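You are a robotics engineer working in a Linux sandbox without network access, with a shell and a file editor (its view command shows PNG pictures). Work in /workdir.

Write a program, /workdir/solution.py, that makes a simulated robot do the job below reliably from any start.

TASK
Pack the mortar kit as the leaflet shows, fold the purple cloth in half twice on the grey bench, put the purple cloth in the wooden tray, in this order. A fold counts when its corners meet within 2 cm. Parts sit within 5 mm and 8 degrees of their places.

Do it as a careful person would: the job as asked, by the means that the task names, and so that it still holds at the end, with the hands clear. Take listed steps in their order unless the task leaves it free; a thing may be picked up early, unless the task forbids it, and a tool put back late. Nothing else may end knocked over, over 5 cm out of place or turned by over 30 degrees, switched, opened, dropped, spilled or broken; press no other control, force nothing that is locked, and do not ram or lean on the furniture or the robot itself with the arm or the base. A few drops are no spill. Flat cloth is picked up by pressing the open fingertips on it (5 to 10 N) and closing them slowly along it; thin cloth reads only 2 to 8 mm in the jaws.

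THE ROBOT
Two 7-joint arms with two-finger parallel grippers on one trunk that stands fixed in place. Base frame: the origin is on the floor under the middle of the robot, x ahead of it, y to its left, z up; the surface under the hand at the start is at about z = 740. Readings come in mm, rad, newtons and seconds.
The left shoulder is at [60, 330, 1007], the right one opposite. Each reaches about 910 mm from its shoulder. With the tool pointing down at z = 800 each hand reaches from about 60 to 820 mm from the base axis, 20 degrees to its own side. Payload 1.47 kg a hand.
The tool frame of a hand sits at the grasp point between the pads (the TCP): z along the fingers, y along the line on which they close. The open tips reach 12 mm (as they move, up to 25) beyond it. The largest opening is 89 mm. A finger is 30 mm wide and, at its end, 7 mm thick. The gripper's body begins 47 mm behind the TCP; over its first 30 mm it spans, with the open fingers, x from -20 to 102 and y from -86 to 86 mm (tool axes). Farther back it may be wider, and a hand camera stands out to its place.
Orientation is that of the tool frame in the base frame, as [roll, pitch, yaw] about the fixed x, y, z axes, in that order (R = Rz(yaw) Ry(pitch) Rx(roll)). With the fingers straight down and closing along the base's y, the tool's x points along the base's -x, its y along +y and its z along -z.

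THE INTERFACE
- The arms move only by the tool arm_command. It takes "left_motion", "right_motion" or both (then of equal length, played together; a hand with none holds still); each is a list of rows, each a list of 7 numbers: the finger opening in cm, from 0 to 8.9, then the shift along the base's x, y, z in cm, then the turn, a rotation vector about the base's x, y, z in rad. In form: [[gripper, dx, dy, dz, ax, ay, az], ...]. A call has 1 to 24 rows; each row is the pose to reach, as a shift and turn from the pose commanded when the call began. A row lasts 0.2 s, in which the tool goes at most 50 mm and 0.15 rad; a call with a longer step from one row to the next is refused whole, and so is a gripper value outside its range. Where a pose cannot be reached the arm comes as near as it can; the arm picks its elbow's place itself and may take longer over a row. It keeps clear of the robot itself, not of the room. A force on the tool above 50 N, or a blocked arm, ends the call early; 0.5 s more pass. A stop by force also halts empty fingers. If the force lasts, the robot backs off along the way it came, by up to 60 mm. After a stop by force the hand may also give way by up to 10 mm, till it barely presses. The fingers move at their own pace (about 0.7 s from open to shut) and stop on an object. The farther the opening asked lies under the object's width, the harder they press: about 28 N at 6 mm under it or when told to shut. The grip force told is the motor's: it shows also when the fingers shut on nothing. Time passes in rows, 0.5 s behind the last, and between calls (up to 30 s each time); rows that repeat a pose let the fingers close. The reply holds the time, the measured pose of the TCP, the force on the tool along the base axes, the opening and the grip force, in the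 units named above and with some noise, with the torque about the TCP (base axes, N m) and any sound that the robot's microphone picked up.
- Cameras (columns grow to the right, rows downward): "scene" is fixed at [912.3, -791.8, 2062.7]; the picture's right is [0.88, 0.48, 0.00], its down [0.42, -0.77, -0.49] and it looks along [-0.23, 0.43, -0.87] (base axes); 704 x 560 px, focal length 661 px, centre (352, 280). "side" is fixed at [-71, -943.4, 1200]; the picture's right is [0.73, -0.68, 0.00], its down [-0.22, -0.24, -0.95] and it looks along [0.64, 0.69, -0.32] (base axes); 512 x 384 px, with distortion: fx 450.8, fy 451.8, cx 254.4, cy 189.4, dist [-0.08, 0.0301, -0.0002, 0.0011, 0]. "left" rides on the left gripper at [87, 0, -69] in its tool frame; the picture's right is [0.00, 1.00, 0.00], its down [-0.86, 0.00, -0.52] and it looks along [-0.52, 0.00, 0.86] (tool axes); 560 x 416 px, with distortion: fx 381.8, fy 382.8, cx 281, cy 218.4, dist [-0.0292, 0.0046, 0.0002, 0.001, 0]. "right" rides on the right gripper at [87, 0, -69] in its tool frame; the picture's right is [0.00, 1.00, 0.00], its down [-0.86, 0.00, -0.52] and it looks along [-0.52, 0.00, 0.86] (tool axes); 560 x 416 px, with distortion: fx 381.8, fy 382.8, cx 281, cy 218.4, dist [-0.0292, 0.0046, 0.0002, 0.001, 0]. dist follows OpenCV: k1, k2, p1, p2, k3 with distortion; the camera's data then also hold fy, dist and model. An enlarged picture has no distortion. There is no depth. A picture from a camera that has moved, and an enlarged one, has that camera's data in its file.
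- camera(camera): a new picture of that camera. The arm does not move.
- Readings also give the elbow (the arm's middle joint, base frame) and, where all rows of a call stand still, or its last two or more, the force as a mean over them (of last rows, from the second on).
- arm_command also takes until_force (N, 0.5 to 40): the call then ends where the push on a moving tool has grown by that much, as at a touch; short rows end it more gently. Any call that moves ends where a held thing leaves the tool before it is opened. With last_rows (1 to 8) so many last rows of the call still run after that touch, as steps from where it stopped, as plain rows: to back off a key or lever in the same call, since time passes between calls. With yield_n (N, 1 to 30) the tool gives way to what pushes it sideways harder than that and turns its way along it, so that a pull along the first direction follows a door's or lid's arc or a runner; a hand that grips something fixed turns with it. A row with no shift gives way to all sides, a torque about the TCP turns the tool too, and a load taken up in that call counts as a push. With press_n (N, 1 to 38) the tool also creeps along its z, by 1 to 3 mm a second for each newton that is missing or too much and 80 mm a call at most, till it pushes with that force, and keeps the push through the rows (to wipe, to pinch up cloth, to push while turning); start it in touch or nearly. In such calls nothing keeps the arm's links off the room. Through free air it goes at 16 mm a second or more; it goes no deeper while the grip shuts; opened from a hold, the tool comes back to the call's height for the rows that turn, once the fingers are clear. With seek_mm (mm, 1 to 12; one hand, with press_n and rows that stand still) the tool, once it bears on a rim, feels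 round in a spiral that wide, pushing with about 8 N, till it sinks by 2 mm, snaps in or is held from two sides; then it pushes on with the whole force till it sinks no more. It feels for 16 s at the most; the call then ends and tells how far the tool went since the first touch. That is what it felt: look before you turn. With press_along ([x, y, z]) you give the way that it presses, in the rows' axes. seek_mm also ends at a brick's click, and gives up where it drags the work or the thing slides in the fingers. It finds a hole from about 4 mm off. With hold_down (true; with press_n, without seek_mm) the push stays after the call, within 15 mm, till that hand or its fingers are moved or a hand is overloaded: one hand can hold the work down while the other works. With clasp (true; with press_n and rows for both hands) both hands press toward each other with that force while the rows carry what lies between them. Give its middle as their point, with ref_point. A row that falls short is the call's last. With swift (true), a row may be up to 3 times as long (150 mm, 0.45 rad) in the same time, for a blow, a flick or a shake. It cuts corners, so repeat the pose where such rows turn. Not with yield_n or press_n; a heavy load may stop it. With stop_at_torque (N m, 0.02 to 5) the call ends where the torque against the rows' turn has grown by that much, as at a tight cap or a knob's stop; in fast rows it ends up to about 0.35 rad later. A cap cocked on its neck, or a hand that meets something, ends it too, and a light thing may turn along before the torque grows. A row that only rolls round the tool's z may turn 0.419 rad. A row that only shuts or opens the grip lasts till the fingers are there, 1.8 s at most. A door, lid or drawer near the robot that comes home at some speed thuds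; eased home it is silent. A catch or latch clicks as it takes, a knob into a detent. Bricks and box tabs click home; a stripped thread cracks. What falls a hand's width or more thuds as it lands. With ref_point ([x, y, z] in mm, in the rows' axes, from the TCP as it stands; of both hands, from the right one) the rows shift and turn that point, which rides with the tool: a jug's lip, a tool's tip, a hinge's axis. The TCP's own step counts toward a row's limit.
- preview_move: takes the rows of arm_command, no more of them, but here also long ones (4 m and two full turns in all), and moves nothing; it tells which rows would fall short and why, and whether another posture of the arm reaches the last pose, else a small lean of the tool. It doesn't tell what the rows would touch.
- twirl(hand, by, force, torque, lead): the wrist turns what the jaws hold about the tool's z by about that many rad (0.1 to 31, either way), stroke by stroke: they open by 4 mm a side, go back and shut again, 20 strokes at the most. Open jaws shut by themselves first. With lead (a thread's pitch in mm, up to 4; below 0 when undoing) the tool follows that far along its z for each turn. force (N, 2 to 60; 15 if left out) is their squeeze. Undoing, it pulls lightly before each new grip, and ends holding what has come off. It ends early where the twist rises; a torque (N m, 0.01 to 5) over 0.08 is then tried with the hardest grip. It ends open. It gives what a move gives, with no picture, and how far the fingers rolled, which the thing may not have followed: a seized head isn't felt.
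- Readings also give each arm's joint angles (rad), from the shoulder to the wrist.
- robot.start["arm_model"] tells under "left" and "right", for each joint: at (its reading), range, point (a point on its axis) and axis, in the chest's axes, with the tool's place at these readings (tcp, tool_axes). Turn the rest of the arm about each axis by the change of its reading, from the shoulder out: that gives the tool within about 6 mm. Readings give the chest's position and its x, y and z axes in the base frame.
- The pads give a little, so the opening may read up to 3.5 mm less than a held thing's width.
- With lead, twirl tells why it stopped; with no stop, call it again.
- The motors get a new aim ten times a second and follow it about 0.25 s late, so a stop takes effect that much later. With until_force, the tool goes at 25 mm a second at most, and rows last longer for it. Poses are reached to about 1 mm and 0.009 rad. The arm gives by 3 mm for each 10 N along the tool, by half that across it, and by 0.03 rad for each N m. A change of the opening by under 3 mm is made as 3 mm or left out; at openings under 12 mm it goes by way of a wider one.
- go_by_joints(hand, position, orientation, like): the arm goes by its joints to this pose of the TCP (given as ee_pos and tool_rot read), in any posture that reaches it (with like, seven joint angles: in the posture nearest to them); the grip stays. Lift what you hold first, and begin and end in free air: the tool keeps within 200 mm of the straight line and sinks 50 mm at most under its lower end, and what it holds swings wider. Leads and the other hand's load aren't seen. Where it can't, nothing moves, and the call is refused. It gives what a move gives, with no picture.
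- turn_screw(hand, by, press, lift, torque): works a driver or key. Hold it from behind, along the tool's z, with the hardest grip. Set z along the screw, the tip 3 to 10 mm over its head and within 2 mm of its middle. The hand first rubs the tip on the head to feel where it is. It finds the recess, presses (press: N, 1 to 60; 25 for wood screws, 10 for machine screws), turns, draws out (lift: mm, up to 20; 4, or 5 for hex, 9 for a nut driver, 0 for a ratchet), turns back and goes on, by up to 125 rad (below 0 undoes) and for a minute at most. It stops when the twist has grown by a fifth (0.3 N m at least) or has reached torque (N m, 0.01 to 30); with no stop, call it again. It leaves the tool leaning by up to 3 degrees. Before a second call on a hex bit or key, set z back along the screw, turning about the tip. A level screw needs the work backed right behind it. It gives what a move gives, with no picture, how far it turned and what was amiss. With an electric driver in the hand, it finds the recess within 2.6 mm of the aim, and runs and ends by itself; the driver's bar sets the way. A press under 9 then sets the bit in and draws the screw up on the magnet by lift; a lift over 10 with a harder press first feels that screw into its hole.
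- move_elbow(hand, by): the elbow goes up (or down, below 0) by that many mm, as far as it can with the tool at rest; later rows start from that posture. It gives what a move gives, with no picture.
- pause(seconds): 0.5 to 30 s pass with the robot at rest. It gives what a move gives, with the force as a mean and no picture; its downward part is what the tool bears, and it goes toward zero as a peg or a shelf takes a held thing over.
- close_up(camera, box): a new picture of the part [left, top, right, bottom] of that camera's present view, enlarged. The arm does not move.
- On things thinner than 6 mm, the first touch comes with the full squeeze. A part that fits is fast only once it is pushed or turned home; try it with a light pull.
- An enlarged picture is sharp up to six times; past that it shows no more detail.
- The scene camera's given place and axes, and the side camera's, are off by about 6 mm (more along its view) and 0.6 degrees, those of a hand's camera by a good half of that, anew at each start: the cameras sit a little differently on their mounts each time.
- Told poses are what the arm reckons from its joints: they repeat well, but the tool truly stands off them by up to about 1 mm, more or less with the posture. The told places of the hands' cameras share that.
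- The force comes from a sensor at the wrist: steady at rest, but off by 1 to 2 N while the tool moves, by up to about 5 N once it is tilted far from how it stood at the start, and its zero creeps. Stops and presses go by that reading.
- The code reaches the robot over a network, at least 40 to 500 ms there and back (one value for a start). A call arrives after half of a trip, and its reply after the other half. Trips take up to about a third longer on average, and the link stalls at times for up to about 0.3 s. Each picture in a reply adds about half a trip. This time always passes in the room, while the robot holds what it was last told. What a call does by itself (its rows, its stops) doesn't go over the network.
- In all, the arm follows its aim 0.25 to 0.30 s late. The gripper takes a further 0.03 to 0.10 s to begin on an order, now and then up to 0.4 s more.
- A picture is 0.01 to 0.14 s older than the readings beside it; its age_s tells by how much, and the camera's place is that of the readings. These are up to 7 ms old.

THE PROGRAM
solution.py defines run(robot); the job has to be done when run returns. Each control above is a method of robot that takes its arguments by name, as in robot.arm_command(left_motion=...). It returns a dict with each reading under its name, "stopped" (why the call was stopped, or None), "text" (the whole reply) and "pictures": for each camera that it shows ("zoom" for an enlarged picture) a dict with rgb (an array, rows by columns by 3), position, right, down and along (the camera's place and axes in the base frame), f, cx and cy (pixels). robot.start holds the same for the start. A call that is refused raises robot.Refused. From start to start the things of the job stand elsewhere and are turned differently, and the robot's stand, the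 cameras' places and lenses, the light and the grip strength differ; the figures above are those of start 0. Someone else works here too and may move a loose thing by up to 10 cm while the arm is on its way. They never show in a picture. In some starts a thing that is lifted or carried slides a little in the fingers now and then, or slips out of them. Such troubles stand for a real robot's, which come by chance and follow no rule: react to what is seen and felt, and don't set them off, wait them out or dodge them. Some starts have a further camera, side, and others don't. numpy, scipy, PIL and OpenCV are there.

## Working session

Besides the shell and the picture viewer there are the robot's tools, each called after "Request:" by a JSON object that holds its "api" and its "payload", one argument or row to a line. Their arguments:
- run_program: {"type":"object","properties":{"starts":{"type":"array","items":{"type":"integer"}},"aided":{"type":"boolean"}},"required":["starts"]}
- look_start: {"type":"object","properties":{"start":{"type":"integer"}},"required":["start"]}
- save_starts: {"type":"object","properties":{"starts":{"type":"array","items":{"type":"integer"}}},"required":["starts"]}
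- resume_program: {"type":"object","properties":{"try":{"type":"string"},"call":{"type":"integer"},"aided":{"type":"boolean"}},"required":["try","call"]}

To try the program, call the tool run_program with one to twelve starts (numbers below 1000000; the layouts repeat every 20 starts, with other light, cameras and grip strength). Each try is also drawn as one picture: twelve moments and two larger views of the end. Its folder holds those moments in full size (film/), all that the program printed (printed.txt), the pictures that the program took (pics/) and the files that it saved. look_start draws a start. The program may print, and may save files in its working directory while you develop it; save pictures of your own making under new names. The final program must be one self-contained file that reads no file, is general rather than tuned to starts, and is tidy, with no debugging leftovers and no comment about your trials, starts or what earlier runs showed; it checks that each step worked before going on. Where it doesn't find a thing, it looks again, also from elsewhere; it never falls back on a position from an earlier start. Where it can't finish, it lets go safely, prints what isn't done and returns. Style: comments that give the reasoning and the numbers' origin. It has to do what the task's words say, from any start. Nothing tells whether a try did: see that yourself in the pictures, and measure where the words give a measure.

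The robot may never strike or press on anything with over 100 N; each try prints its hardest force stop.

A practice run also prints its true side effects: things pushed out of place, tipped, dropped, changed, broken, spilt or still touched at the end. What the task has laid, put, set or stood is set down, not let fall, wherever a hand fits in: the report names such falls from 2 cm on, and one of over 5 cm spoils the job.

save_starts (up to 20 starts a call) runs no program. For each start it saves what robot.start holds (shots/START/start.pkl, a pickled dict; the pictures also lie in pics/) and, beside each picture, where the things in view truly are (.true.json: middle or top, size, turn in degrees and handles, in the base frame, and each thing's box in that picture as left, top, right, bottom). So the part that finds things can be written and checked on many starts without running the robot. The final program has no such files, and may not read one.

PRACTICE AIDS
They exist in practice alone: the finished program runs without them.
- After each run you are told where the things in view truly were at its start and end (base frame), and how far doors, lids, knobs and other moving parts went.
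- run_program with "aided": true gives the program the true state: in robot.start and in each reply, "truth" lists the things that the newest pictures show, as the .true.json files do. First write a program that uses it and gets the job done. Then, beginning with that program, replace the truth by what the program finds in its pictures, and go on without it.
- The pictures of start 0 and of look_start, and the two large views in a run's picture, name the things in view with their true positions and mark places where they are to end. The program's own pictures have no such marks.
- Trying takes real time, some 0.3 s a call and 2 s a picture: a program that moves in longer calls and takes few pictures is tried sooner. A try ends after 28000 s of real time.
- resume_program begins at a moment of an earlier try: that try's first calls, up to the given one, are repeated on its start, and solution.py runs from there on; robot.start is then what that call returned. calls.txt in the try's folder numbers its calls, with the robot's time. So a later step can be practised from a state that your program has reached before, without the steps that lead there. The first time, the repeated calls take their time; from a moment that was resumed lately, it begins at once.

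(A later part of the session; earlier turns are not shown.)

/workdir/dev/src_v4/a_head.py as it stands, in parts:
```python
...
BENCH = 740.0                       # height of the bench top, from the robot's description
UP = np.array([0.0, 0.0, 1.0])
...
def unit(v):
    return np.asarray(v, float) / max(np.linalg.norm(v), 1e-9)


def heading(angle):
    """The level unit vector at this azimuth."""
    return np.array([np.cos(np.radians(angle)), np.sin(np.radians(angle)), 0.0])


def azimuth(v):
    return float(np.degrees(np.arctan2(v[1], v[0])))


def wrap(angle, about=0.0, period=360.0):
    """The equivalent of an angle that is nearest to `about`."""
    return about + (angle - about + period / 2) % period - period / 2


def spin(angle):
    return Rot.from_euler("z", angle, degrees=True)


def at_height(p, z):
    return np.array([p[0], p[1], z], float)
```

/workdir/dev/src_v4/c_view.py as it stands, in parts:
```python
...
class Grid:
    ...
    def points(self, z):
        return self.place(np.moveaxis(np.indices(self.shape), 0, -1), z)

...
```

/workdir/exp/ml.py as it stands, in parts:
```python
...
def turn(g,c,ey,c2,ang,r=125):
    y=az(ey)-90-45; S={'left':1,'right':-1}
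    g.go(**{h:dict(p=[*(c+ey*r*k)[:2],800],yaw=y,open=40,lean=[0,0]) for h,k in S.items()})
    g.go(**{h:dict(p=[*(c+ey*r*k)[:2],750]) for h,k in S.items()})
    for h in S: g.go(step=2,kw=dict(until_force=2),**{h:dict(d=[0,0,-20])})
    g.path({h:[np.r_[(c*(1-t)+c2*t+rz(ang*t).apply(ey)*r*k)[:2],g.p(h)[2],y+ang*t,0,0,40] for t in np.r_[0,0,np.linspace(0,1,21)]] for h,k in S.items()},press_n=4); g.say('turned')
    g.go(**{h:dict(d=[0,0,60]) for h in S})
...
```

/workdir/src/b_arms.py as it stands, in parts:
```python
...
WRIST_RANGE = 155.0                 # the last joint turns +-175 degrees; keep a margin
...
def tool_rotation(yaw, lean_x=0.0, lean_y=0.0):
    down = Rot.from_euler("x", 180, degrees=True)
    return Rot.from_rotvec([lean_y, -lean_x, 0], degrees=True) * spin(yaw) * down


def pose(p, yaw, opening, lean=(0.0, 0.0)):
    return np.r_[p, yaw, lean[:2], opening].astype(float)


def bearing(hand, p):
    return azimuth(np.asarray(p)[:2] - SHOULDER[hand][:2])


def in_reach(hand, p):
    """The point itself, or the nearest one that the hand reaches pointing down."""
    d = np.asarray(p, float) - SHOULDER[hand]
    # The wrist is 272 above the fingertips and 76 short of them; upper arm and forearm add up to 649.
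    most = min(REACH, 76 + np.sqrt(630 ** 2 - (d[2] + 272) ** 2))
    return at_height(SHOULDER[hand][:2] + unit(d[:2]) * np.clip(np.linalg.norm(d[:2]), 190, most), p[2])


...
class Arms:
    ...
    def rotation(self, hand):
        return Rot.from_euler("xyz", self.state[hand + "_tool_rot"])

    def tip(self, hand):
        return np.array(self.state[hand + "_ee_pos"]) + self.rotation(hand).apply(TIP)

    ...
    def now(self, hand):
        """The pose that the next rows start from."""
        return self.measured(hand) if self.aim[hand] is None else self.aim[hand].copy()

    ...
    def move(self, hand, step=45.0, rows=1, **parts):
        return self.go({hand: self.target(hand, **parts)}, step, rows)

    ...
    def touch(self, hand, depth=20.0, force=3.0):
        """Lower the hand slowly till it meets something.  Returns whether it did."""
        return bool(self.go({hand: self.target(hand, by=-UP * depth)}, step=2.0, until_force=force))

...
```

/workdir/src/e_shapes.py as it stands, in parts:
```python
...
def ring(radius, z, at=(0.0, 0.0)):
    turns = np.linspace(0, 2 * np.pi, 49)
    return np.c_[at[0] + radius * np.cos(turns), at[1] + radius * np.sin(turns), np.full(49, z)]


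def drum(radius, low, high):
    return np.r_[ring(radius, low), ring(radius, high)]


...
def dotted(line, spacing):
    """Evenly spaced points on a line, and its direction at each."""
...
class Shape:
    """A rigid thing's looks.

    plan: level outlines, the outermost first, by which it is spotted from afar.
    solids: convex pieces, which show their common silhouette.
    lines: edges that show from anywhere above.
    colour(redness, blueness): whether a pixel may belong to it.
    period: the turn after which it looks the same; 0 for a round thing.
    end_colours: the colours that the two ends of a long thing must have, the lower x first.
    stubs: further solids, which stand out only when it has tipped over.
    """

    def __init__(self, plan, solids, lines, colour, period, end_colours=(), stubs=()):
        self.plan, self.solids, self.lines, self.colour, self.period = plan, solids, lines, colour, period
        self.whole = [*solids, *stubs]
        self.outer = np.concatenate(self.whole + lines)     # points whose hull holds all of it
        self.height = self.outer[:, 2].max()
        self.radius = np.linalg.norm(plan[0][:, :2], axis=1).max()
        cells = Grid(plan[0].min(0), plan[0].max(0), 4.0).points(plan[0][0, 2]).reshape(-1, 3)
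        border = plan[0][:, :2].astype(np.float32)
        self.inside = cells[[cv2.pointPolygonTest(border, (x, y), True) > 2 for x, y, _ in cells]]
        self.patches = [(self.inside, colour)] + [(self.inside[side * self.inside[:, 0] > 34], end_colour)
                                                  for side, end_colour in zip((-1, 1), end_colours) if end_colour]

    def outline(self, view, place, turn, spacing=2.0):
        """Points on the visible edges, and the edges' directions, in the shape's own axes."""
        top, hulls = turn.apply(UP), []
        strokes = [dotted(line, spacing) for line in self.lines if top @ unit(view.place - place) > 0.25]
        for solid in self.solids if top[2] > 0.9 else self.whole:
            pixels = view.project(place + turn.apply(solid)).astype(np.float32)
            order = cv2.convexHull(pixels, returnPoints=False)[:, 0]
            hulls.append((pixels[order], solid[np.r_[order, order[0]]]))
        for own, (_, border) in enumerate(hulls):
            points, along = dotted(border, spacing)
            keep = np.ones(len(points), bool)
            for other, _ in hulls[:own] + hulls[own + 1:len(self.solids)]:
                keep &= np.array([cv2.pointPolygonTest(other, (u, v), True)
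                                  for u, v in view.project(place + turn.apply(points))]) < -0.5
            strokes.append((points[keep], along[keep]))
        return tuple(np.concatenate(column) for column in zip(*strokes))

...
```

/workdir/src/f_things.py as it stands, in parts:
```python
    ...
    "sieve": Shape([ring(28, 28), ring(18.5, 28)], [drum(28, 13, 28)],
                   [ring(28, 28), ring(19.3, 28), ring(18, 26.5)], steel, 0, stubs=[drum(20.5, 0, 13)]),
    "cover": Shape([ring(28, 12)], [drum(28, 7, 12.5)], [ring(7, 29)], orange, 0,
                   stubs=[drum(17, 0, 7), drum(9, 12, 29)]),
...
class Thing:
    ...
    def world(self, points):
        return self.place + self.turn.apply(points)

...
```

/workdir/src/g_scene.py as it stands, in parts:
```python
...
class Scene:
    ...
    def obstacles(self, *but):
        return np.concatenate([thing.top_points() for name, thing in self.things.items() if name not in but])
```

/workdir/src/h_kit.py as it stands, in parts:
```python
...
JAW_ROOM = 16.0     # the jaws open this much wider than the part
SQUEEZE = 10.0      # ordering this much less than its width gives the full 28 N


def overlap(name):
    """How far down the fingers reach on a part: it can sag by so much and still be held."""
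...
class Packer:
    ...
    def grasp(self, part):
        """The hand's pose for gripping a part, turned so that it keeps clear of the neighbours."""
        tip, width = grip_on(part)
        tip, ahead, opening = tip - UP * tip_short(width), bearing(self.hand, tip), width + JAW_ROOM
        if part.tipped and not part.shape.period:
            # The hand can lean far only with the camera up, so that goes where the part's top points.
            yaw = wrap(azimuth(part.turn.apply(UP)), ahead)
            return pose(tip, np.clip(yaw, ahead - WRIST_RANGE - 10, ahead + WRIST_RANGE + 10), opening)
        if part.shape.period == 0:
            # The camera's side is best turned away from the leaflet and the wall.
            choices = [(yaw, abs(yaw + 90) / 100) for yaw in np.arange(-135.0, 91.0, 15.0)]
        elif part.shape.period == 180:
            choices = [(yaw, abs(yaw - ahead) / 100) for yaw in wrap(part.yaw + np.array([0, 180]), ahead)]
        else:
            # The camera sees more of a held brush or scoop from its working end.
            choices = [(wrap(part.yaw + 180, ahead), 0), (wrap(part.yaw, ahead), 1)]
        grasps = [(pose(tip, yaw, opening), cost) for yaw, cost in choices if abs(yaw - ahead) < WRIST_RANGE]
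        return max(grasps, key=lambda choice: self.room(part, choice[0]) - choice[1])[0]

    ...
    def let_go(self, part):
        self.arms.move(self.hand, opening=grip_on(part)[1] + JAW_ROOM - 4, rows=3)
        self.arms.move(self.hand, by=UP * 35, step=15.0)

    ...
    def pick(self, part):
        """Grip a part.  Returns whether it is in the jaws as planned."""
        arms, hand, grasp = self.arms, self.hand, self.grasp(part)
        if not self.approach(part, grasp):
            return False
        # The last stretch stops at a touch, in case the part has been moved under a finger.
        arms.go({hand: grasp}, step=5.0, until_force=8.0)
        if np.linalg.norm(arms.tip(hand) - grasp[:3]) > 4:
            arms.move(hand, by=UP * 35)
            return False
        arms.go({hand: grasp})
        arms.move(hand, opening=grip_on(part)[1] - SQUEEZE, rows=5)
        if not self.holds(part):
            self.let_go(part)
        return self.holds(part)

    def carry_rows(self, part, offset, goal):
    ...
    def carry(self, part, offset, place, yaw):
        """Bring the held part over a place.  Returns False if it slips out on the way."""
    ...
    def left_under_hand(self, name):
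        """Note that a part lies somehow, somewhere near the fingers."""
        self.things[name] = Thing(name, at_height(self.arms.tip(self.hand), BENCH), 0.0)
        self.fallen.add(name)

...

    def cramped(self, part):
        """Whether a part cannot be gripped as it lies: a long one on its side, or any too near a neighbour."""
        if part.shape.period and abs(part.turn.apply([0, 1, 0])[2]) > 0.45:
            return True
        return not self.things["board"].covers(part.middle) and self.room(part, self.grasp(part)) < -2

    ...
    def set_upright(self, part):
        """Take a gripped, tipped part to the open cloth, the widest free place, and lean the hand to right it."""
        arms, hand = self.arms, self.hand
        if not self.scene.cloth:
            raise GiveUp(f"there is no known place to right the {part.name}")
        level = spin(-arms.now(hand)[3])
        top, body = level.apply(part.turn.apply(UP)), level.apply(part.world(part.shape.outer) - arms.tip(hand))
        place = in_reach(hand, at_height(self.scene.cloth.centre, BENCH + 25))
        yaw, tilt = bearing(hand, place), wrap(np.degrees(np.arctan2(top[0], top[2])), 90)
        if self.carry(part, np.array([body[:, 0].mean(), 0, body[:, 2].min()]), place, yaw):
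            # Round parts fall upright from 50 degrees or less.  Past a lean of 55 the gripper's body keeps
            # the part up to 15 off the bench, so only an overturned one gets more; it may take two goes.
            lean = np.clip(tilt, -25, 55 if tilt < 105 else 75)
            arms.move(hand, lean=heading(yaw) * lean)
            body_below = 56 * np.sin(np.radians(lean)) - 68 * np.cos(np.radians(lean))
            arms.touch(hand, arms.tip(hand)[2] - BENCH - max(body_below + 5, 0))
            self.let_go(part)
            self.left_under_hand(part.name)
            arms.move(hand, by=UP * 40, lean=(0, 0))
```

```bash
cd /workdir && cat src/g_scene.py src/j_run.py; cat dev/drop2.py dev/drop.py; cat my/t3.py
```

```text
# ---------------------------------------------------------------------------- the scene

TRAVEL = BENCH + 115    # fingertips at this height pass over the full stack, which is 93 high
GOOD_FIT = 0.38         # the right thing in the right place scores 0.45 to 0.7

# Places of the left hand (x, y, yaw) from which it sees its side of the bench; the right hand
# mirrors them.  Opposite yaws serve the calibration.  The second round looks from elsewhere.
SURVEYS = [[(500, 330, -90), (480, 60, -90), (560, 150, 0), (480, 0, 90), (480, 380, 90)],
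           [(560, 450, 20), (400, 330, -120), (640, 250, -30), (400, 120, 120), (560, -80, 0), (430, -120, 60)]]
SURVEY_HEIGHT = BENCH + 290     # above the leaflet, which is 266 high


def mirrored(hand, x, y, z):
    return np.array([x, y if hand == "left" else -y, z], float)


def hand_boxes(opening):
    """Boxes round the fingers and the gripper: back, front, half width, underside, from the tips."""
    return [(-15, 15, opening / 2 + 8, 0), (-15, 15, opening / 2 + 20, 14), (-56, 102, 86, 68)]


def box_gaps(tip, yaw, boxes, points):
    """For each box and point: their level distance, and the point's height over the underside."""
    x, y, z = spin(-yaw).apply(points - tip).T
    back, front, half, underside = np.array(boxes, float).T[:, :, None]
    return np.maximum(np.maximum(back - x, x - front), np.abs(y) - half), z - underside


class Scene:
    """The things on the bench as last seen."""

    def __init__(self, arms):
        self.arms = arms
        self.things = {}
        self.cloth = None
        self.front = None       # the bench reaches at least this near to the robot

    def park(self, hand):
        """Put a hand out of the other's way, in a good posture."""
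        self.rise(hand, SURVEY_HEIGHT - 90)
        self.arms.settle(hand, mirrored(hand, 400, 480, SURVEY_HEIGHT - 40), 0.0)

    def rise(self, hand, height=TRAVEL):
        tip = self.arms.tip(hand)
        if tip[2] < height - 2:
            self.arms.move(hand, to=at_height(tip, height), step=30.0)

    def let_go(self):
        """Set down whatever the hands hold, open them and lift them clear."""
        arms = self.arms
        holding = [hand for hand in SHOULDER if arms.grips(hand)]
        if holding:
            arms.go({hand: arms.target(hand, to=at_height(arms.tip(hand), BENCH + 4)) for hand in holding},
                    step=4.0, until_force=4.0)
            arms.go({hand: arms.target(hand, opening=min(arms.width(hand) + 14, 89)) for hand in holding}, rows=4)
        for hand in SHOULDER:
            self.rise(hand, BENCH + 200)

    def travel(self, hand, goal):
        """Go to a pose by way of the travelling height, if need be from a fresh posture."""
        for again in (False, True):
            if again or self.arms.twisted(hand):
                self.park(hand)
            over = [np.r_[p[:2], max(p[2], TRAVEL), p[3:]] for p in (self.arms.now(hand), goal)]
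            if not self.arms.through([{hand: p} for p in over + [goal]]):
                return
        self.rise(hand)

    def survey(self, hand, attempt=0):
        self.rise(hand, SURVEY_HEIGHT)
        views = []
        for x, y, yaw in SURVEYS[attempt % 2]:
            # Rows that turn the wrist this far and this high would swing the elbow out toward the wall.
            self.arms.settle(hand, mirrored(hand, x, y, SURVEY_HEIGHT), yaw if hand == "left" else -yaw)
            self.arms.move(hand, opening=89)
            views.append(self.arms.look(hand))
        return views

    def find(self, name, views, around=None, reach=140.0):
        """Look for a thing in the views, everywhere or round a place.  Returns whether it was found."""
        low, high = ((180, -660), (790, 660)) if around is None else (around[:2] - reach, around[:2] + reach)
        found = [thing for thing in candidates(name, views, low, high)
                 if not self.taken(thing, views, self.things)]
        board = self.things.get("board")
        if board and name in PARTS and (around is None or board.covers(around, reach)):
            # A part may also lie on the board, in its place or, after a slip, anywhere.
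            for base in {BOARD_TOP, PARTS[name].seat[2]}:
                for thing in candidates(name, views, board.place - 115, board.place + 115, BENCH + base)[:2]:
                    if board.covers(thing.place, 6.0) and thing.score > 0.2:
                        found.append(thing.refitted(views, 4.0, rise=6.0) if len(views) > 1 else thing)
        return self.take_best(found, GOOD_FIT)

    def find_fallen(self, name, views, around, least):
        """Look round a place for a part that may lie any way up.  Returns whether it fits by the least score."""
        found = fallen_candidates(name, views, around, 150.0, self.things["board"])
        return self.take_best([part for part in found if not self.taken(part, views, PARTS)], least)

    def take_best(self, found, least):
        best = max(found, key=lambda thing: thing.score, default=None)
        if best is None or best.score < least:
            return False
        self.things[best.name] = best
        return True

    def taken(self, thing, views, names):
        """Whether one of these others stands in a thing's place.  A part has to be seen there still."""
        return any(other.covers(thing.place, 4.0) and (name not in PARTS or other.refitted(views, 3.0).score > GOOD_FIT)
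                   for name, other in self.things.items() if name != thing.name and name in names)

    def search(self, name, hand):
        """Find a thing that is not where it was expected, from both rounds of places if need be."""
        for attempt in range(3):
            if self.find(name, self.survey(hand, attempt)):
                return
        raise GiveUp(f"the {name} cannot be found")

    def first_look(self):
        """Calibrate both cameras and find the tray, the board and the parts."""
        views = {}
        for hand in ("left", "right"):
            self.arms.settle(hand, mirrored(hand, 500, 330, SURVEY_HEIGHT), -90.0 if hand == "left" else 90.0)
        for hand in ("right", "left"):
            views[hand] = self.survey(hand)
            calibrate(self.arms.camera[hand], views[hand])
            if hand == "right":
                if not self.find("tray", views[hand]):
                    self.search("tray", hand)
                self.park(hand)
        self.cloth = find_cloth(views["left"] + views["right"])
        # Each find rules its place out for the next, so the least mistakable things come first.
        for name in ("board", "mortar", "cover", "sieve", "pestle", "brush", "scoop"):
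            if not self.find(name, views["left"]):
                self.search(name, "left")
        self.front = self.obstacles()[:, 0].min()

    def obstacles(self, *but):
        return np.concatenate([thing.top_points() for name, thing in self.things.items() if name not in but])


# ---------------------------------------------------------------------------- the job

def run(robot):
    scene = Scene(Arms(robot))
    packer, folder = Packer(scene), Folder(scene)
    steps = [("finding the things", scene.first_look),
             ("packing the mortar kit", packer.pack_all),
             ("the cloth's first fold", folder.first_fold),
             ("the cloth's second fold", folder.second_fold),
             ("putting the cloth in the tray", folder.transfer),
             ("the last check of the kit", packer.check_all)]
    try:
        while steps:
            steps[0][1]()
            steps.pop(0)
    except (GiveUp, robot.Refused) as reason:
        print(f"Stopped: {reason}.")
    finally:
        print("Not done: " + "; ".join(text for text, _ in steps) + "." if steps else "The job is done.")
        scene.let_go()
# practice only: round parts alone, let go at the board's edge
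PARTS_SKIP.update({'pestle','brush','scoop'}); DROPPED.add('mortar')
def rows_dropping(self,part,offset,goal):
    rows=_rows(self,part,offset,goal)
    if part.name in DROPPED: return rows
    DROPPED.add(part.name)
    board=self.things['board']
    fine=[r for a,b in zip(rows,rows[1:]) for r in np.linspace(a,b,5)[1:]]
    want=RNG.uniform(2,20)
    i=next(i for i,r in enumerate(fine) if board.gap(r[:3])<want)//4+1
    rows=[r.copy() for r in rows[:i+3]]
    for r in rows[i:]: r[6]=grip_on(part)[1]+7
    log('DROP',part.name,'at',board.own(rows[i][:3]))
    return rows
Packer.carry_rows=rows_dropping
# ---- practice only: let each part go once near the board
import random
_rows=Packer.carry_rows
DROPPED=set(); RNG=random.Random()
def rows_dropping(self,part,offset,goal):
    rows=_rows(self,part,offset,goal)
    if part.name in DROPPED: return rows
    DROPPED.add(part.name)
    board=self.things['board']
    mid=[r[:3]+spin(r[3]).apply(offset) for r in rows]
    near=[i for i,p in enumerate(mid) if board.covers(p,0.3*part.shape.radius) and np.linalg.norm(p[:2]-mid[-1][:2])>8]
    if not near: return rows
    i=RNG.choice(near)
    rows=[r.copy() for r in rows[:i+3]]
    for r in rows[i:]: r[6]=grip_on(part)[1]+7
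    log('DROP',part.name,'at',board.own(mid[i]))
    return rows
Packer.carry_rows=rows_dropping
_wider=Packer.look_wider
def wider_logged(self,name):
    try: _wider(self,name)
    finally:
        T=TRUTH.get(NAMES[name]); b=self.things['board']
        log('LIES',name,b.own(np.array(T['centre'],float)),'tilt',T['tilt'],'foot',T['foot_top_z'][0]-740,'shot',SHOTS[0])
Packer.look_wider=wider_logged
def run(robot):
    RNG.seed(str(robot.start['left_ee_pos'])+str(np.asarray(robot.start['pictures']['left']['rgb']).sum()))
    scene=Scene(Arms(robot)); packer=Packer(scene)
    scene.first_look(); packer.measure_board()
    out=[]
    for name in PARTS:
        try: packer.pack(name); out.append(name+' ok')
        except (GiveUp,robot.Refused) as e:
            out.append(str(e)); scene.let_go()
            T=TRUTH.get(NAMES[name]); scene.things[name]=Thing(name,at_height(T['centre'],T['foot_top_z'][0]+14),T['yaw'])
            if name in ('mortar','sieve'):
                for later in ('sieve','cover'): DROPPED.add(later); PARTS_SKIP.add(later)
    log('RESULT',out); scene.let_go()
PARTS_SKIP=set()
_pack=Packer.pack
Packer.pack=lambda self,name: None if name in PARTS_SKIP else _pack(self,name)

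def _tilt(t): return round(float(np.degrees(np.arccos(np.clip(t.turn.apply(UP)[2],-1,1)))))
traced(Scene,'find_fallen',lambda s,r,n,v,a,l:(n,r,'least',l,'d',s.things[n].middle-TRUTH[NAMES[n]]['centre'],'tilt',_tilt(s.things[n]),TRUTH[NAMES[n]]['tilt'],s.things[n].score))
traced(Packer,'drag_clear',lambda s,r,p:(p.name,s.arms.tip('left')-p.middle))
traced(Packer,'set_upright',lambda s,r,p:(p.name,_tilt(p)))
exec(open('/workdir/dev/lib.py').read())
import re,time,multiprocessing as mp
cv2.setNumThreads(1)
def cases(pattern):
    out=[]
    for d in sorted(glob.glob('/workdir/runs/'+pattern)):
        shots=sorted(glob.glob(d+'/v*.png')); L=open(d+'/log.txt').read().splitlines()
        for l in L:
            m=re.match(r'LIES (\w+) .* tilt (\d+) .* shot (\d+)',l)
            if m:
                i=max(k for k in range(int(m[3])) if shots[k].endswith('look_wider.png'))
                out.append((os.path.basename(d),m[1],int(m[2]),shots[i-2:i+1]))
    return out
def one(k):
    run,n,t,fs=C[k]
    V=[load(f) for f in fs]; TT={}
    for v in V: TT.update(v.truth)
    T=TT[NAMES[n]]; c=np.array(T['centre'],float)
    around=at_height(np.mean([v.tip for v in V],0),BENCH+20)
    B=TT.get('kit board') or dict(centre=[900,900,0],yaw=-90)
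    sh=[float(ndimage.map_coordinates(blur(SHAPES[n].colour(*tint(v.rgb))|(v.free==0),0.4*SHAPES[n].plan[0][:,1].max()*v.focal[0]/np.linalg.norm(around-v.place)),v.project(c[None]).T[::-1],order=0,cval=1)[0]) for v in V]
    t0=time.time(); F=fallen_candidates(n,V,around,150,Thing('board',at_height(B['centre'],740),B['yaw']))
    if not F: return f"{run[-3:]} {n} {t}: none {np.round(sh,2)}",[]
    b=max(F,key=lambda x:x.score); d=np.linalg.norm(b.middle-c)
    false=max([x.score for x in F if np.linalg.norm(x.middle-c)>12],default=0)
    tilt=np.degrees(np.arccos(b.turn.apply(UP)[2]))
    return f"{run[-3:]} {n} {t}: d {d:.0f} tilt {tilt:.0f} sc {b.score:.2f} rk {F.index(b)} false {false:.2f} {time.time()-t0:.0f}s {np.round(sh,2)}",[overlay(v,b.shape,b.place,b.turn,R=75) for v in V]
C=cases(sys.argv[1])
if len(sys.argv)>2: C=[c for c in C if re.match(sys.argv[2],f'{c[0][-3:]} {c[1]} {c[2]}')]
with mp.Pool(2) as P: R=P.map(one,range(len(C)),1)
for r in R: print(r[0])
sheet([i for r in R for i in r[1]],6,W=200)
```

```bash
cd /workdir && cat src/i_cloth.py
```

```text
# ---------------------------------------------------------------------------- folding the cloth

BOTH = {"left": 1, "right": -1}     # on which side of the cloth each hand works
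FLAT_PINCH = 54.0       # opening for gathering flat cloth; wider leaves a ridge, narrower slips
EDGE_PINCH = 46.0       # opening for pushing an edge up against the other finger
GRIP_LINE = 64.0        # the strip is held this far from its open side, just short of its middle
FLAP_END = 40.0         # the pinched hem unrolls to 44; the way into the tray takes the extra 4 back
FLAP_ARC = 160.0        # a little under the flap's length, so that it lifts without pulling
NEAREST_STRIP = 480.0   # with the strip's open side nearer than this the wrists meet the trunk
TRAY_FLOOR = BENCH + 5


class Mishap(Exception):
    """A move with the cloth has to be broken off."""


class Folder:
    """Folds the cloth and takes it to the tray.

    First fold: both hands pinch up the long middle line, so that the halves hang alike, and lay
    them down as a strip.  Second fold: the right hand turns the strip's right end, the flap, over
    onto its left end.  Then it nips the round side of the packet and draws it into the tray, the
    corners trailing.  Each step is repeated from a fresh look until the cloth is seen as it should be.
    """

    def __init__(self, scene):
        self.scene, self.arms, self.things = scene, scene.arms, scene.things
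        self.depth = self.length = None     # the open cloth's sides
        self.hem_raised = False             # whether the flap has been pinched in vain
        self.doubted = np.zeros(3)          # where the cloth was measured before it last seemed moved

    def first_fold(self):
        for _ in range(5):
            cloth = self.see_ends()
            if self.depth is None:
                self.depth, self.length = cloth.depth, cloth.length
            if self.is_strip(cloth):
                return
            if cloth.depth < 0.75 * self.depth or cloth.length < 0.9 * self.length:
                break
            self.attempt(self.lift_and_lay, cloth)
        raise GiveUp("the cloth does not come to lie in even halves")

    def second_fold(self):
        self.scene.park("left")
        self.arms.settle("right", mirrored("right", 450, 200, BENCH + 200), 0.0)
        for _ in range(5):
            cloth = self.see_folded()
            # A flap that is short here, even on its near side, slides further back on the way to the tray.
            if self.is_packet(cloth) and self.even_up({18: 9.0, 90: 10.5}):
                return
            if not self.is_strip(cloth):
                break
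            self.attempt(self.turn_over, cloth)
        raise GiveUp("the corners do not meet in the second fold")

    def transfer(self):
        for _ in range(5):
            self.see_tray()
            packet, tray = self.see_folded(), self.things["tray"]
            if not self.is_packet(packet):
                break
            if all(tray.covers(corner, -2.0) for corner in packet.corners) and self.even_up({18: 10.0}):
                return
            if any(tray.covers(corner, 30.0) for corner in packet.corners):
                break
            self.attempt(self.draw_into_tray, packet)
        raise GiveUp("the cloth does not come to lie folded inside the tray")

    def attempt(self, move, cloth):
        try:
            move(cloth)
        except Mishap:
            self.scene.let_go()

    def check(self, why, *holding):
        """Break off if an arm has run into something, or if one of these hands has lost the cloth."""
        collided = why and "fell short" not in why and "left the tool" not in why
        if collided or not all(self.arms.grips(hand) for hand in holding):
            raise Mishap

    def check_unmoved(self, cloth, *hands):
        """Break off if the cloth seems moved, unless a new measure has already shown that to be false."""
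        if np.linalg.norm(cloth.centre - self.doubted) < 4:
            return
        if any(cloth.has_moved(self.arms.look(hand)) for hand in hands):
            self.doubted = cloth.centre
            raise Mishap

    # -- looking

    def floor(self, p):
        return TRAY_FLOOR if self.things["tray"].covers(p) else BENCH

    def see(self, stations):
        """Find the cloth from poses that depend on where it lies; stations(cloth) gives hand -> pose."""
        for attempt in range(4):
            guess = self.scene.cloth
            if guess:
                goals = {hand: np.r_[in_reach(hand, p[:3]), p[3:]] for hand, p in stations(guess).items()}
                for hand in goals:
                    self.scene.rise(hand)
                self.arms.go(goals)
                views = [self.arms.look(hand) for hand in goals]
                self.scene.cloth = cloth = find_cloth(views, self.floor(guess.centre) + 2, guess.yaw)
                if cloth and cloth.whole and np.linalg.norm(cloth.centre - guess.centre) < 25:
                    return cloth
            if not self.scene.cloth or attempt:
                self.scene.park("left")
                self.scene.cloth = find_cloth(self.scene.survey("right", attempt))
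        raise GiveUp("the cloth cannot be seen as a whole")

    def see_ends(self):
        """Each hand looks at the end that it would grip."""
        for hand, side in BOTH.items():
            self.scene.rise(hand, BENCH + 200)
            self.arms.settle(hand, mirrored(hand, 450, 330, BENCH + 200), -90.0 * side)
        return self.see(lambda cloth: {
            hand: pose(at_height(cloth.centre + side * cloth.left * (cloth.length / 2 - 15), BENCH + 200),
                       cloth.yaw - 90 * side, 89) for hand, side in BOTH.items()})

    def see_folded(self):
        """The right hand's camera looks straight down on the folded cloth's open side."""
        return self.see(lambda cloth: {"right": pose(at_height(
            cloth.centre + cloth.ahead * (cloth.depth / 2 - 35), BENCH + 70 + cloth.length / 2), cloth.yaw, 89)})

    def see_tray(self):
        """Make sure of where the tray stands, from the same side as the way into it is worked."""
        tray, yaw = self.things["tray"], azimuth(self.tray_axis()) + 90
        above = in_reach("right", at_height(tray.place + 60 * heading(yaw), BENCH + 240))
        self.scene.travel("right", pose(above, yaw, 89))
        if not self.scene.find("tray", [self.arms.look("right")], tray.place):
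            self.scene.search("tray", "right")

    def is_strip(self, cloth):
        """Corners that miss each other by 2 cm make the strip deeper or longer by 1 cm or more."""
        return (abs(cloth.depth - self.depth / 2) < 10 and abs(cloth.length - self.length) < 16
                and cloth.square > 0.85)

    def is_packet(self, cloth):
        """The layers fan out at the round side, which adds up to 1 cm to the depth."""
        return (abs(cloth.depth - self.depth / 2) < 20 and abs(cloth.length - self.length / 2) < 16
                and cloth.square > 0.82)

    # -- the first fold

    def pinch(self, cloth, poses, shift, force):
        """Press the open fingertips on the cloth and close them slowly, the hands moving by shift."""
        arms, paths = self.arms, {}
        for height in (75, 12):
            self.check(arms.go({hand: np.r_[p[:2], BENCH + height - tip_short(p[6]), p[3:]]
                                for hand, p in poses.items()}))
        self.check_unmoved(cloth, *poses)
        for hand in poses:
            arms.touch(hand)
            start = arms.now(hand)
            end = arms.target(hand, by=shift, opening=0)
            rows = np.r_[[start] * 3, np.linspace(start, end, 7 if np.any(shift) else 11), [end] * 3]
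            rows[:, 2] += tip_short(start[6]) - tip_short(rows[:, 6])
            paths[hand] = rows
        self.check(arms.play(paths, press_n=force), *poses)

    def strip_place(self, cloth):
        """Where the middle of the strip's open side is to lie.

        The strip and the fingers that work round it must keep off board and tray, and all must be
        in reach.  Within that, it is best in line with the tray and near where the cloth lies.
        """
        half, width, tray = self.length / 2, self.depth / 2, self.things["tray"]
        room = np.concatenate([dotted(contour(profile, 0), 12.0)[0] for profile in (
            [(-width - 45, half + 6), (45, half + 6)], [(-GRIP_LINE - 15, half + 36), (-GRIP_LINE + 15, half + 36)])])
        nearest = max(self.scene.front + width + 20, NEAREST_STRIP)
        places = Grid((nearest, cloth.centre[1] - 90), (nearest + 200, cloth.centre[1] + 90), 5.0)
        places = places.points(BENCH).reshape(-1, 3)
        entry = tray.place - 200 * self.tray_axis()
        cost = np.abs(places[:, 0] - GRIP_LINE - min(entry[0], 520)) + 0.3 * np.abs(places[:, 1] - cloth.centre[1])
        for thing in (self.things["board"], tray):
            own = thing.own((places[:, None] + room).reshape(-1, 3))[:, :2]
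            gap = (np.abs(own) - thing.shape.plan[0][:, :2].max(0)).max(1).reshape(len(places), -1).min(1)
            cost += 30 * np.maximum(10 - gap, 0)
        for hand, far in (("right", (-14, half, 0)), ("left", (-GRIP_LINE, 80, 0))):
            cost += 30 * np.maximum(np.linalg.norm((places + far - SHOULDER[hand])[:, :2], axis=1) - REACH + 10, 0)
        return places[cost.argmin()]

    def lift_and_lay(self, cloth):
        arms, ahead, poses = self.arms, heading(0), {}
        for (hand, side), corners in zip(BOTH.items(), (cloth.corners[2:], cloth.corners[:2])):
            # The fingers take in the hem, unless the tray or the board stands right beside it.
            for inside in (11, 17, 23, 29):
                grip = corners.mean(0) - side * cloth.left * inside
                if not any(self.things[name].covers(grip, 22.0) for name in ("tray", "board")):
                    break
            poses[hand] = pose(grip, cloth.yaw - 90 * side, FLAT_PINCH)
        goal = self.strip_place(cloth)
        self.pinch(cloth, poses, np.zeros(3), 8.0)
        grips = [arms.tip(hand) for hand in BOTH]
        middle, yaw = np.mean(grips, axis=0), azimuth(grips[0] - grips[1]) - 90
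        # The cloth does not stretch: 2 mm of slack a side keeps it from being pulled out of the jaws.
        half = np.linalg.norm(grips[0] - grips[1]) / 2 - 2
        hang = self.depth / 2 - FLAT_PINCH / 2
        end = goal - ahead * (hang + 2)

        def both(p, height, yaw=0.0, lean=0.0, opening=0.0):
            return {hand: pose(at_height(p, BENCH + height) + side * half * heading(yaw + 90),
                               yaw - 90 * side, opening, (lean, 0)) for hand, side in BOTH.items()}

        # Up till it hangs clear of board and tray, over, and down toward the robot so that it trails.
        self.check(arms.through([both(middle, hang + 40, yaw), both(end + ahead * 180, hang + 40)], 18.0), *BOTH)
        self.check(arms.go(both(end + ahead * 180, hang + 40), rows=3), *BOTH)
        self.check(arms.go(both(end + ahead * 86, hang - 20, lean=6), rows=10), *BOTH)
        self.scene.cloth = Outline(goal - ahead * self.depth / 4, 0.0, self.depth / 2, self.length)
        self.check(arms.go(both(end, 16, lean=20), rows=14))
        arms.go(both(end, 16, lean=20, opening=24), rows=4)
        # Drawing the open fingers on toward the robot smooths the crease out.
        self.check(arms.go(both(end - ahead * 47, 31, lean=20, opening=24), step=12.0))
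        arms.go(both(end - ahead * 47, 115, opening=24))

    # -- the second fold

    def turn_over(self, strip):
        arms, hand, corner = self.arms, "right", strip.corners[2]
        start, end = strip.corners[1:3] - strip.ahead * GRIP_LINE
        # The outer finger starts just off the edge and pushes it up against the inner one, which stays.
        self.pinch(strip, {hand: pose(start + strip.left * (EDGE_PINCH / 2 - 5), strip.yaw, EDGE_PINCH)},
                   strip.left * EDGE_PINCH / 2, 14.0 if self.hem_raised else 10.0)
        if arms.width(hand) < 4.2 and not self.hem_raised:
            # Two layers, each doubled, read over 5.  A harder press gets the outer finger down to
            # the lower one; the raised hem then stands undoubled in the jaws and reads thin again.
            self.hem_raised = True
            arms.move(hand, by=UP * 3 - strip.left * 13, opening=26, rows=4)
            raise Mishap
        # A triangular way keeps the cloth slack, so that the lower half is hardly dragged along.
        start, end = arms.tip(hand), at_height(end - strip.left * (FLAP_END + 4), BENCH + 18)
        share = np.linspace(0, 1, 25)[1:, None]
        way = start + share * (end - start) + FLAP_ARC * UP * np.maximum(1 - np.hypot(2 * share - 1, 0.06), 0)
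        self.check(arms.play({hand: [pose(p, strip.yaw, 0) for p in way]}), hand)
        # The lower corner still shows, and the flap follows it if it has been dragged.
        lower = find_cloth([arms.look(hand)], BENCH + 3, strip.yaw)
        if lower:
            found = lower.points[(lower.points @ (strip.ahead + strip.left)).argmax()]
            corner = found if np.linalg.norm(found - corner) < 30 else corner
        release = corner - strip.ahead * (GRIP_LINE + 1) - strip.left * FLAP_END
        self.scene.cloth = Outline(strip.centre + strip.left * self.length / 4, strip.yaw, strip.depth, self.length / 2)
        self.check(arms.move(hand, to=at_height(release, BENCH + 15), rows=2))
        arms.move(hand, opening=26, rows=4)
        self.check(arms.move(hand, by=strip.left * 45, step=10.0))
        arms.move(hand, by=UP * 45)
        self.press_hem(at_height(corner, BENCH + 2), strip)

    def press_hem(self, corner, cloth):
        """The pinch leaves the hem bent up; stroke it flat with the shut fingers, a finger's width at a time."""
        arms, hand = self.arms, "right"
        for back in (14, 48, 82):
            spot = corner - cloth.ahead * back
            way = [pose(at_height(spot - cloth.left * inside, corner[2] + height), cloth.yaw, 0)
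                   for inside, height in ((36, 38), (36, 12), (8, 7))]
            self.check(arms.play({hand: between(arms.now(hand), way[0], rows=3) + between(*way[:2], rows=2)
                                  + between(*way[1:], rows=4)}))
            arms.play({hand: [arms.now(hand)] * 4}, press_n=6.0)
            arms.move(hand, by=UP * 30)

    def even_up(self, allowed):
        """Draw the flap out where it ends too short.  Returns whether the corners meet.

        allowed: distance from the open side -> how far the lower layers may show there.
        """
        for strokes_left in (2, 1, 0):
            packet = self.scene.cloth
            above = at_height(packet.corners[2] - packet.ahead * 60 - packet.left * 15, BENCH + 110)
            self.arms.go({"right": pose(above, packet.yaw, 89)})
            view = self.arms.look("right")
            short = [back for back in allowed if np.ptp(packet.hem_ends(view, back)) > allowed[back]]
            if not short or not strokes_left:
                # The top corner stands about 10 above the others, which leaves 17 of the task's 2 cm.
                # The wavy band spans about 56; more shows of it where a layer lies askew or too far.
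                return np.ptp(packet.hem_ends(view, 18)) < 17 and packet.band_span() < 76
            self.draw_flap(packet, view, max(short[0], 50))
            self.see_folded()

    def draw_flap(self, packet, view, back):
        """One finger pins the lower layers just outside the flap; the other slides the flap up to it."""
        arms, hand, opening, floor = self.arms, "right", 28.0, self.floor(packet.centre)
        flap, longest = packet.hem_ends(view, back)
        stroke = np.clip(longest - flap - 3, 8, 14)     # more would pinch the flap up
        spot = packet.corners[2] - packet.ahead * back + packet.left * (flap + 4 - opening / 2)
        arms.go({hand: pose(at_height(spot, floor + 35), packet.yaw, opening)}, rows=4)
        arms.touch(hand, 40.0)
        if arms.tip(hand)[2] < floor + 10:      # else a finger has met the tray's rim
            start, end = arms.now(hand), arms.target(hand, by=packet.left * stroke / 2, opening=opening - stroke)
            arms.play({hand: [start] * 3 + between(start, end, rows=4) + [end] * 2}, press_n=3.0)
            # The outer finger gives way, so that the hem is not wedged in and lifted.
            arms.move(hand, by=UP * 4 + packet.left * 5, opening=opening - stroke + 10, rows=3)
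        arms.move(hand, by=UP * 40, step=10.0)

    # -- into the tray

    def tray_axis(self):
        """The way into the tray: across its longer sides, away from the cloth."""
        return heading(wrap(self.things["tray"].yaw + 90, -90, 180))

    def nip(self, packet):
        """Hold the packet down with the left hand and take its round side in the right one.

        Pinching from above misses the lowest layer, so the hand leans over till one finger lies on
        the bench, and that finger pushes the fold in between the jaws.  The lean is nearly the most
        that keeps the gripper's body off the bench.
        """
        arms, left, lean = self.arms, packet.left, 52.0
        nose = at_height(packet.edge(packet.corners[2] - packet.ahead * 62, -left), BENCH)
        fingers = left * np.sin(np.radians(lean)) - UP * np.cos(np.radians(lean))
        closing = np.cross(fingers, packet.ahead)
        closing *= np.sign(closing[2])

        def lower_finger_at(inside, height, opening):
            gap = max(opening, 7.0)
            tip = nose + left * inside + UP * (height + 7 * closing[2]) + closing * gap / 2 + fingers * tip_short(gap)
            return pose(tip, packet.yaw, opening, left * lean)

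        def holder_at(inside, height):
            return pose(nose + left * inside + UP * height, packet.yaw, 0, -left * 20)

        self.check(arms.go({"right": lower_finger_at(-10, 60, 24)}))
        self.check_unmoved(packet, "right")
        self.check(arms.go({"left": holder_at(140, 110)}))
        self.check(arms.go({"left": holder_at(80, 16), "right": lower_finger_at(-10, 7, 24)}))
        arms.touch("left", force=8.0)
        arms.touch("right", force=2.0)
        bench = arms.tip("right")[2] - lower_finger_at(-10, 0, 24)[2]
        self.check(arms.go({"right": lower_finger_at(14, bench, 24)}, rows=5))
        shut = lower_finger_at(18, bench + 3, 0)
        why = arms.play({"right": between(arms.now("right"), shut, rows=5) + [shut] * 3})
        arms.go({"left": holder_at(110, 60)})
        self.scene.park("left")
        self.check(why, "right")

    def draw_into_tray(self, packet):
        """Draw the packet along the bench and over the rim.  Its layers would part if it hung freely."""
        arms, hand = self.arms, "right"
        self.nip(packet)
        start, tray, axis = arms.now(hand), self.things["tray"], self.tray_axis()
        first, last = at_height(start, BENCH), tray.place - axis * 150
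        pull = np.linalg.norm(last - first) / 3
        rows = []
        for t in np.linspace(0, 1, 15)[1:]:
            # A cubic curve leaves along the packet and arrives along the tray's axis.
            p = ((1 - t) ** 2 * ((1 + 2 * t) * first - 3 * t * pull * packet.left)
                 + t ** 2 * ((3 - 2 * t) * last - 3 * (1 - t) * pull * axis))
            yaw = packet.yaw + t * (azimuth(axis) + 90 - packet.yaw)
            height = np.interp(t, [0, 0.6], [start[2], BENCH + 60])
            rows.append(pose(at_height(p, height), yaw, 0, heading(yaw + 90) * (52 - 27 * t)))
        self.check(arms.play({hand: rows}), hand)
        self.scene.cloth = Outline(tray.place, azimuth(axis) + 90, packet.depth, packet.length)
        # The hand ends as near the far wall as its opening fingers allow, which brings the corners in.
        self.check(arms.move(hand, to=tray.place + axis * 52 + UP * 50, step=14.0))
        self.check(arms.move(hand, to=tray.place + axis * 72 + UP * 19, step=10.0))
        arms.move(hand, by=UP * 4, opening=24, rows=4)
        arms.move(hand, by=axis * 16 + UP * 30, step=8.0)
        arms.move(hand, by=UP * 80)
```

```bash
cd /workdir && cp -r src dev/src_v5a && python - <<'E'
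import re
p='src/h_kit.py'; s=open(p).read()
old=s[s.index("        level = spin(-arms.now(hand)[3])\n"):s.index("            self.let_go(part)\n            self.left_under_hand(part.name)\n            arms.move(hand, by=UP * 40, lean=(0, 0))")]
new='''        level = tool_rotation(0) * arms.rotation(hand).inv()
        top, body = level.apply(part.turn.apply(UP)), level.apply(part.world(part.shape.outer) - arms.tip(hand))
        place = at_height(self.scene.cloth.centre, BENCH + 10)
        yaw, tilt = bearing(hand, place), wrap(np.degrees(np.arctan2(top[0], top[2])), 90)
        # An overturned part may need a second go, and a wrist that stands further out for it.
        spare = heading(yaw) * BACK_LEAN_REACH * (tilt > 125)
        place = in_reach(hand, place + spare) - spare
        if self.carry(part, np.array([body[:, 0].mean(), 0, body[:, 2].min()]), place, yaw):
            # Round parts fall upright from 50 degrees or less.  Past a lean of 55 the forearm meets the bench.
            arms.move(hand, lean=heading(yaw) * np.clip(tilt, -25, 55))
            arms.touch(hand, arms.tip(hand)[2] - BENCH)
'''
s=s.replace(old,new)
old=s[s.index("            # The hand can lean far only with the camera up"):s.index("        if part.shape.period == 0:\n")]
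s=s.replace(old,"            return self.tipped_grasp(part, tip, opening)\n")
s=s.replace('''    def cramped(self, part):''','''    def tipped_grasp(self, part, tip, opening):
        """The hand can lean far only with the camera up, so that side goes where a round part's top points."""
        top, ahead = part.turn.apply(UP), bearing(self.hand, tip)
        yaw = np.clip(wrap(azimuth(top), ahead), ahead - WRIST_RANGE - 10, ahead + WRIST_RANGE + 10)
        others, wrist = self.scene.obstacles(part.name), tip + BACK_LEAN_REACH * heading(yaw)
        crowded = np.any((np.linalg.norm((others - tip)[:, :2], axis=1) < 140) & (others[:, 2] > BENCH + 30))
        if top[2] > -0.3 or crowded or not np.allclose(in_reach(self.hand, wrist), wrist):
            return pose(tip, yaw, opening)
        # An overturned part needs more of a turn, so the hand starts leaning the other way.
        return pose(at_height(tip, max(tip[2], BENCH + 6)), yaw, opening, -BACK_LEAN * heading(yaw))

    def cramped(self, part):''')
s=s.replace('''SQUEEZE = 10.0      # ordering this much less than its width gives the full 28 N
''','''SQUEEZE = 10.0      # ordering this much less than its width gives the full 28 N
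BACK_LEAN = 20.0    # leaning this far with the camera down, the gripper's body stays 29 above the tips
BACK_LEAN_REACH = 95.0      # and the wrist, 272 behind the tips, stands this far off them
''')
open(p,'w').write(s)

p='src/e_shapes.py'; s=open(p).read()
s=s.replace('''    stubs: further solids, which stand out only when it has tipped over.
''','''    stubs: further solids, which stand out only when it has tipped over.
    under: edges that show from below.
''')
s=s.replace("end_colours=(), stubs=()):","end_colours=(), stubs=(), under=()):")
s=s.replace("        self.whole = [*solids, *stubs]\n","        self.whole, self.under = [*solids, *stubs], under\n")
s=s.replace('''        top, hulls = turn.apply(UP), []
        strokes = [dotted(line, spacing) for line in self.lines if top @ unit(view.place - place) > 0.25]
''','''        top, hulls = turn.apply(UP), []
        facing = top @ unit(view.place - place)
        strokes = [dotted(line, spacing) for line in (self.lines if facing > 0 else self.under) if abs(facing) > 0.25]
''')
open(p,'w').write(s)
p='src/f_things.py'; s=open(p).read()
s=s.replace("steel, 0, stubs=[drum(20.5, 0, 13)]),","steel, 0,\n                   stubs=[drum(20.5, 0, 13)], under=[ring(20.5, 0)]),")
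open(p,'w').write(s)
E
cat dev/lib.py | head -40
time python my/t3.py '089_*' '(201 sieve|203 sieve)'
```

```text
import glob,pickle,os,sys
for f in sorted(glob.glob('/workdir/src/*.py')): exec(compile(open(f).read(),f,'exec'))
def load(f,mount=None):
    d=pickle.load(open(f[:-4]+'.pkl','rb')); p=dict(d['pic'],rgb=cv2.imread(f[:-4]+'.png')[:,:,::-1])
    cam=Camera(); cam.mount=d['mount']; cam.white=d.get('white',cam.white)
    v=View(p,cam if mount is None else mount,d['tip'],Rot.from_quat(d['rot']),d['width']); v.truth=d['truth']; v.name=os.path.basename(f)[:-4]; v.hand=d['hand']; return v
def views(run,tag='',mount=None): return [load(f,mount) for f in sorted(glob.glob(f'/workdir/runs/{run}/v*_{tag or "*"}.png'))]
def sheet(I,cols,W=None,out='/workdir/my/m.png'):
    I=[np.clip(i,0,255).astype(np.uint8) for i in I]; I=[np.dstack([i]*3) if i.ndim==2 else i for i in I]
    if W: I=[cv2.resize(i,(W,int(i.shape[0]*W/i.shape[1])),interpolation=cv2.INTER_AREA) for i in I]
    h=max(i.shape[0] for i in I); w=max(i.shape[1] for i in I); I=[np.pad(i,((0,h-i.shape[0]+2),(0,w-i.shape[1]+2),(0,0))) for i in I]
    while len(I)%cols: I.append(I[0]*0)
    cv2.imwrite(out,np.vstack([np.hstack(I[i:i+cols]) for i in range(0,len(I),cols)])[:,:,::-1])
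np.set_printoptions(precision=2,suppress=True,linewidth=150)
NAMES=dict(mortar='brass mortar',sieve='cup sieve',cover='knobbed cover',pestle='brass pestle',brush='small brush',scoop='powder scoop',board='kit board',tray='wooden tray')
def overlay(v,shape,place,turn,S=3,R=None,gain=1.2):
    pts,_=shape.outline(v,place,turn); px=v.project(place+turn.apply(pts)); c=(px.max(0)+px.min(0))/2; R=R or (px.max(0)-px.min(0)).max()/2+15; S=200/R
    M=np.array([[S,0,200-S*c[0]],[0,S,200-S*c[1]]]); im=np.clip(cv2.warpAffine(v.rgb,M,(400,400),flags=cv2.INTER_CUBIC)*gain,0,255).astype(np.uint8)
    for p in px: cv2.circle(im,tuple(np.round((M@[*p,1])*4).astype(int)),4,(255,0,0),-1,cv2.LINE_AA,2)
    return im

def cams(run):
    f=f'/tmp/cam_{run}.pkl'
    if not os.path.exists(f):
        C={}
        for h in 'lr': c=Camera(); calibrate(c,views(run,'s'+h)); C[h]=(c.mount,c.white)
        pickle.dump(C,open(f,'wb'))
    o={}
    for h,(m,w) in pickle.load(open(f,'rb')).items(): o[h]=Camera(); o[h].mount=m; o[h].white=w
    return o
201 sieve 180: d 1 tilt 178 sc 0.35 rk 0 false 0.24 76s [1. 1. 1.]
203 sieve 60: d 3 tilt 64 sc 0.34 rk 11 false 0.24 69s [1.   0.96 1.  ]
real	1m17.009s
user	2m22.428s
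sys	0m2.001s
```

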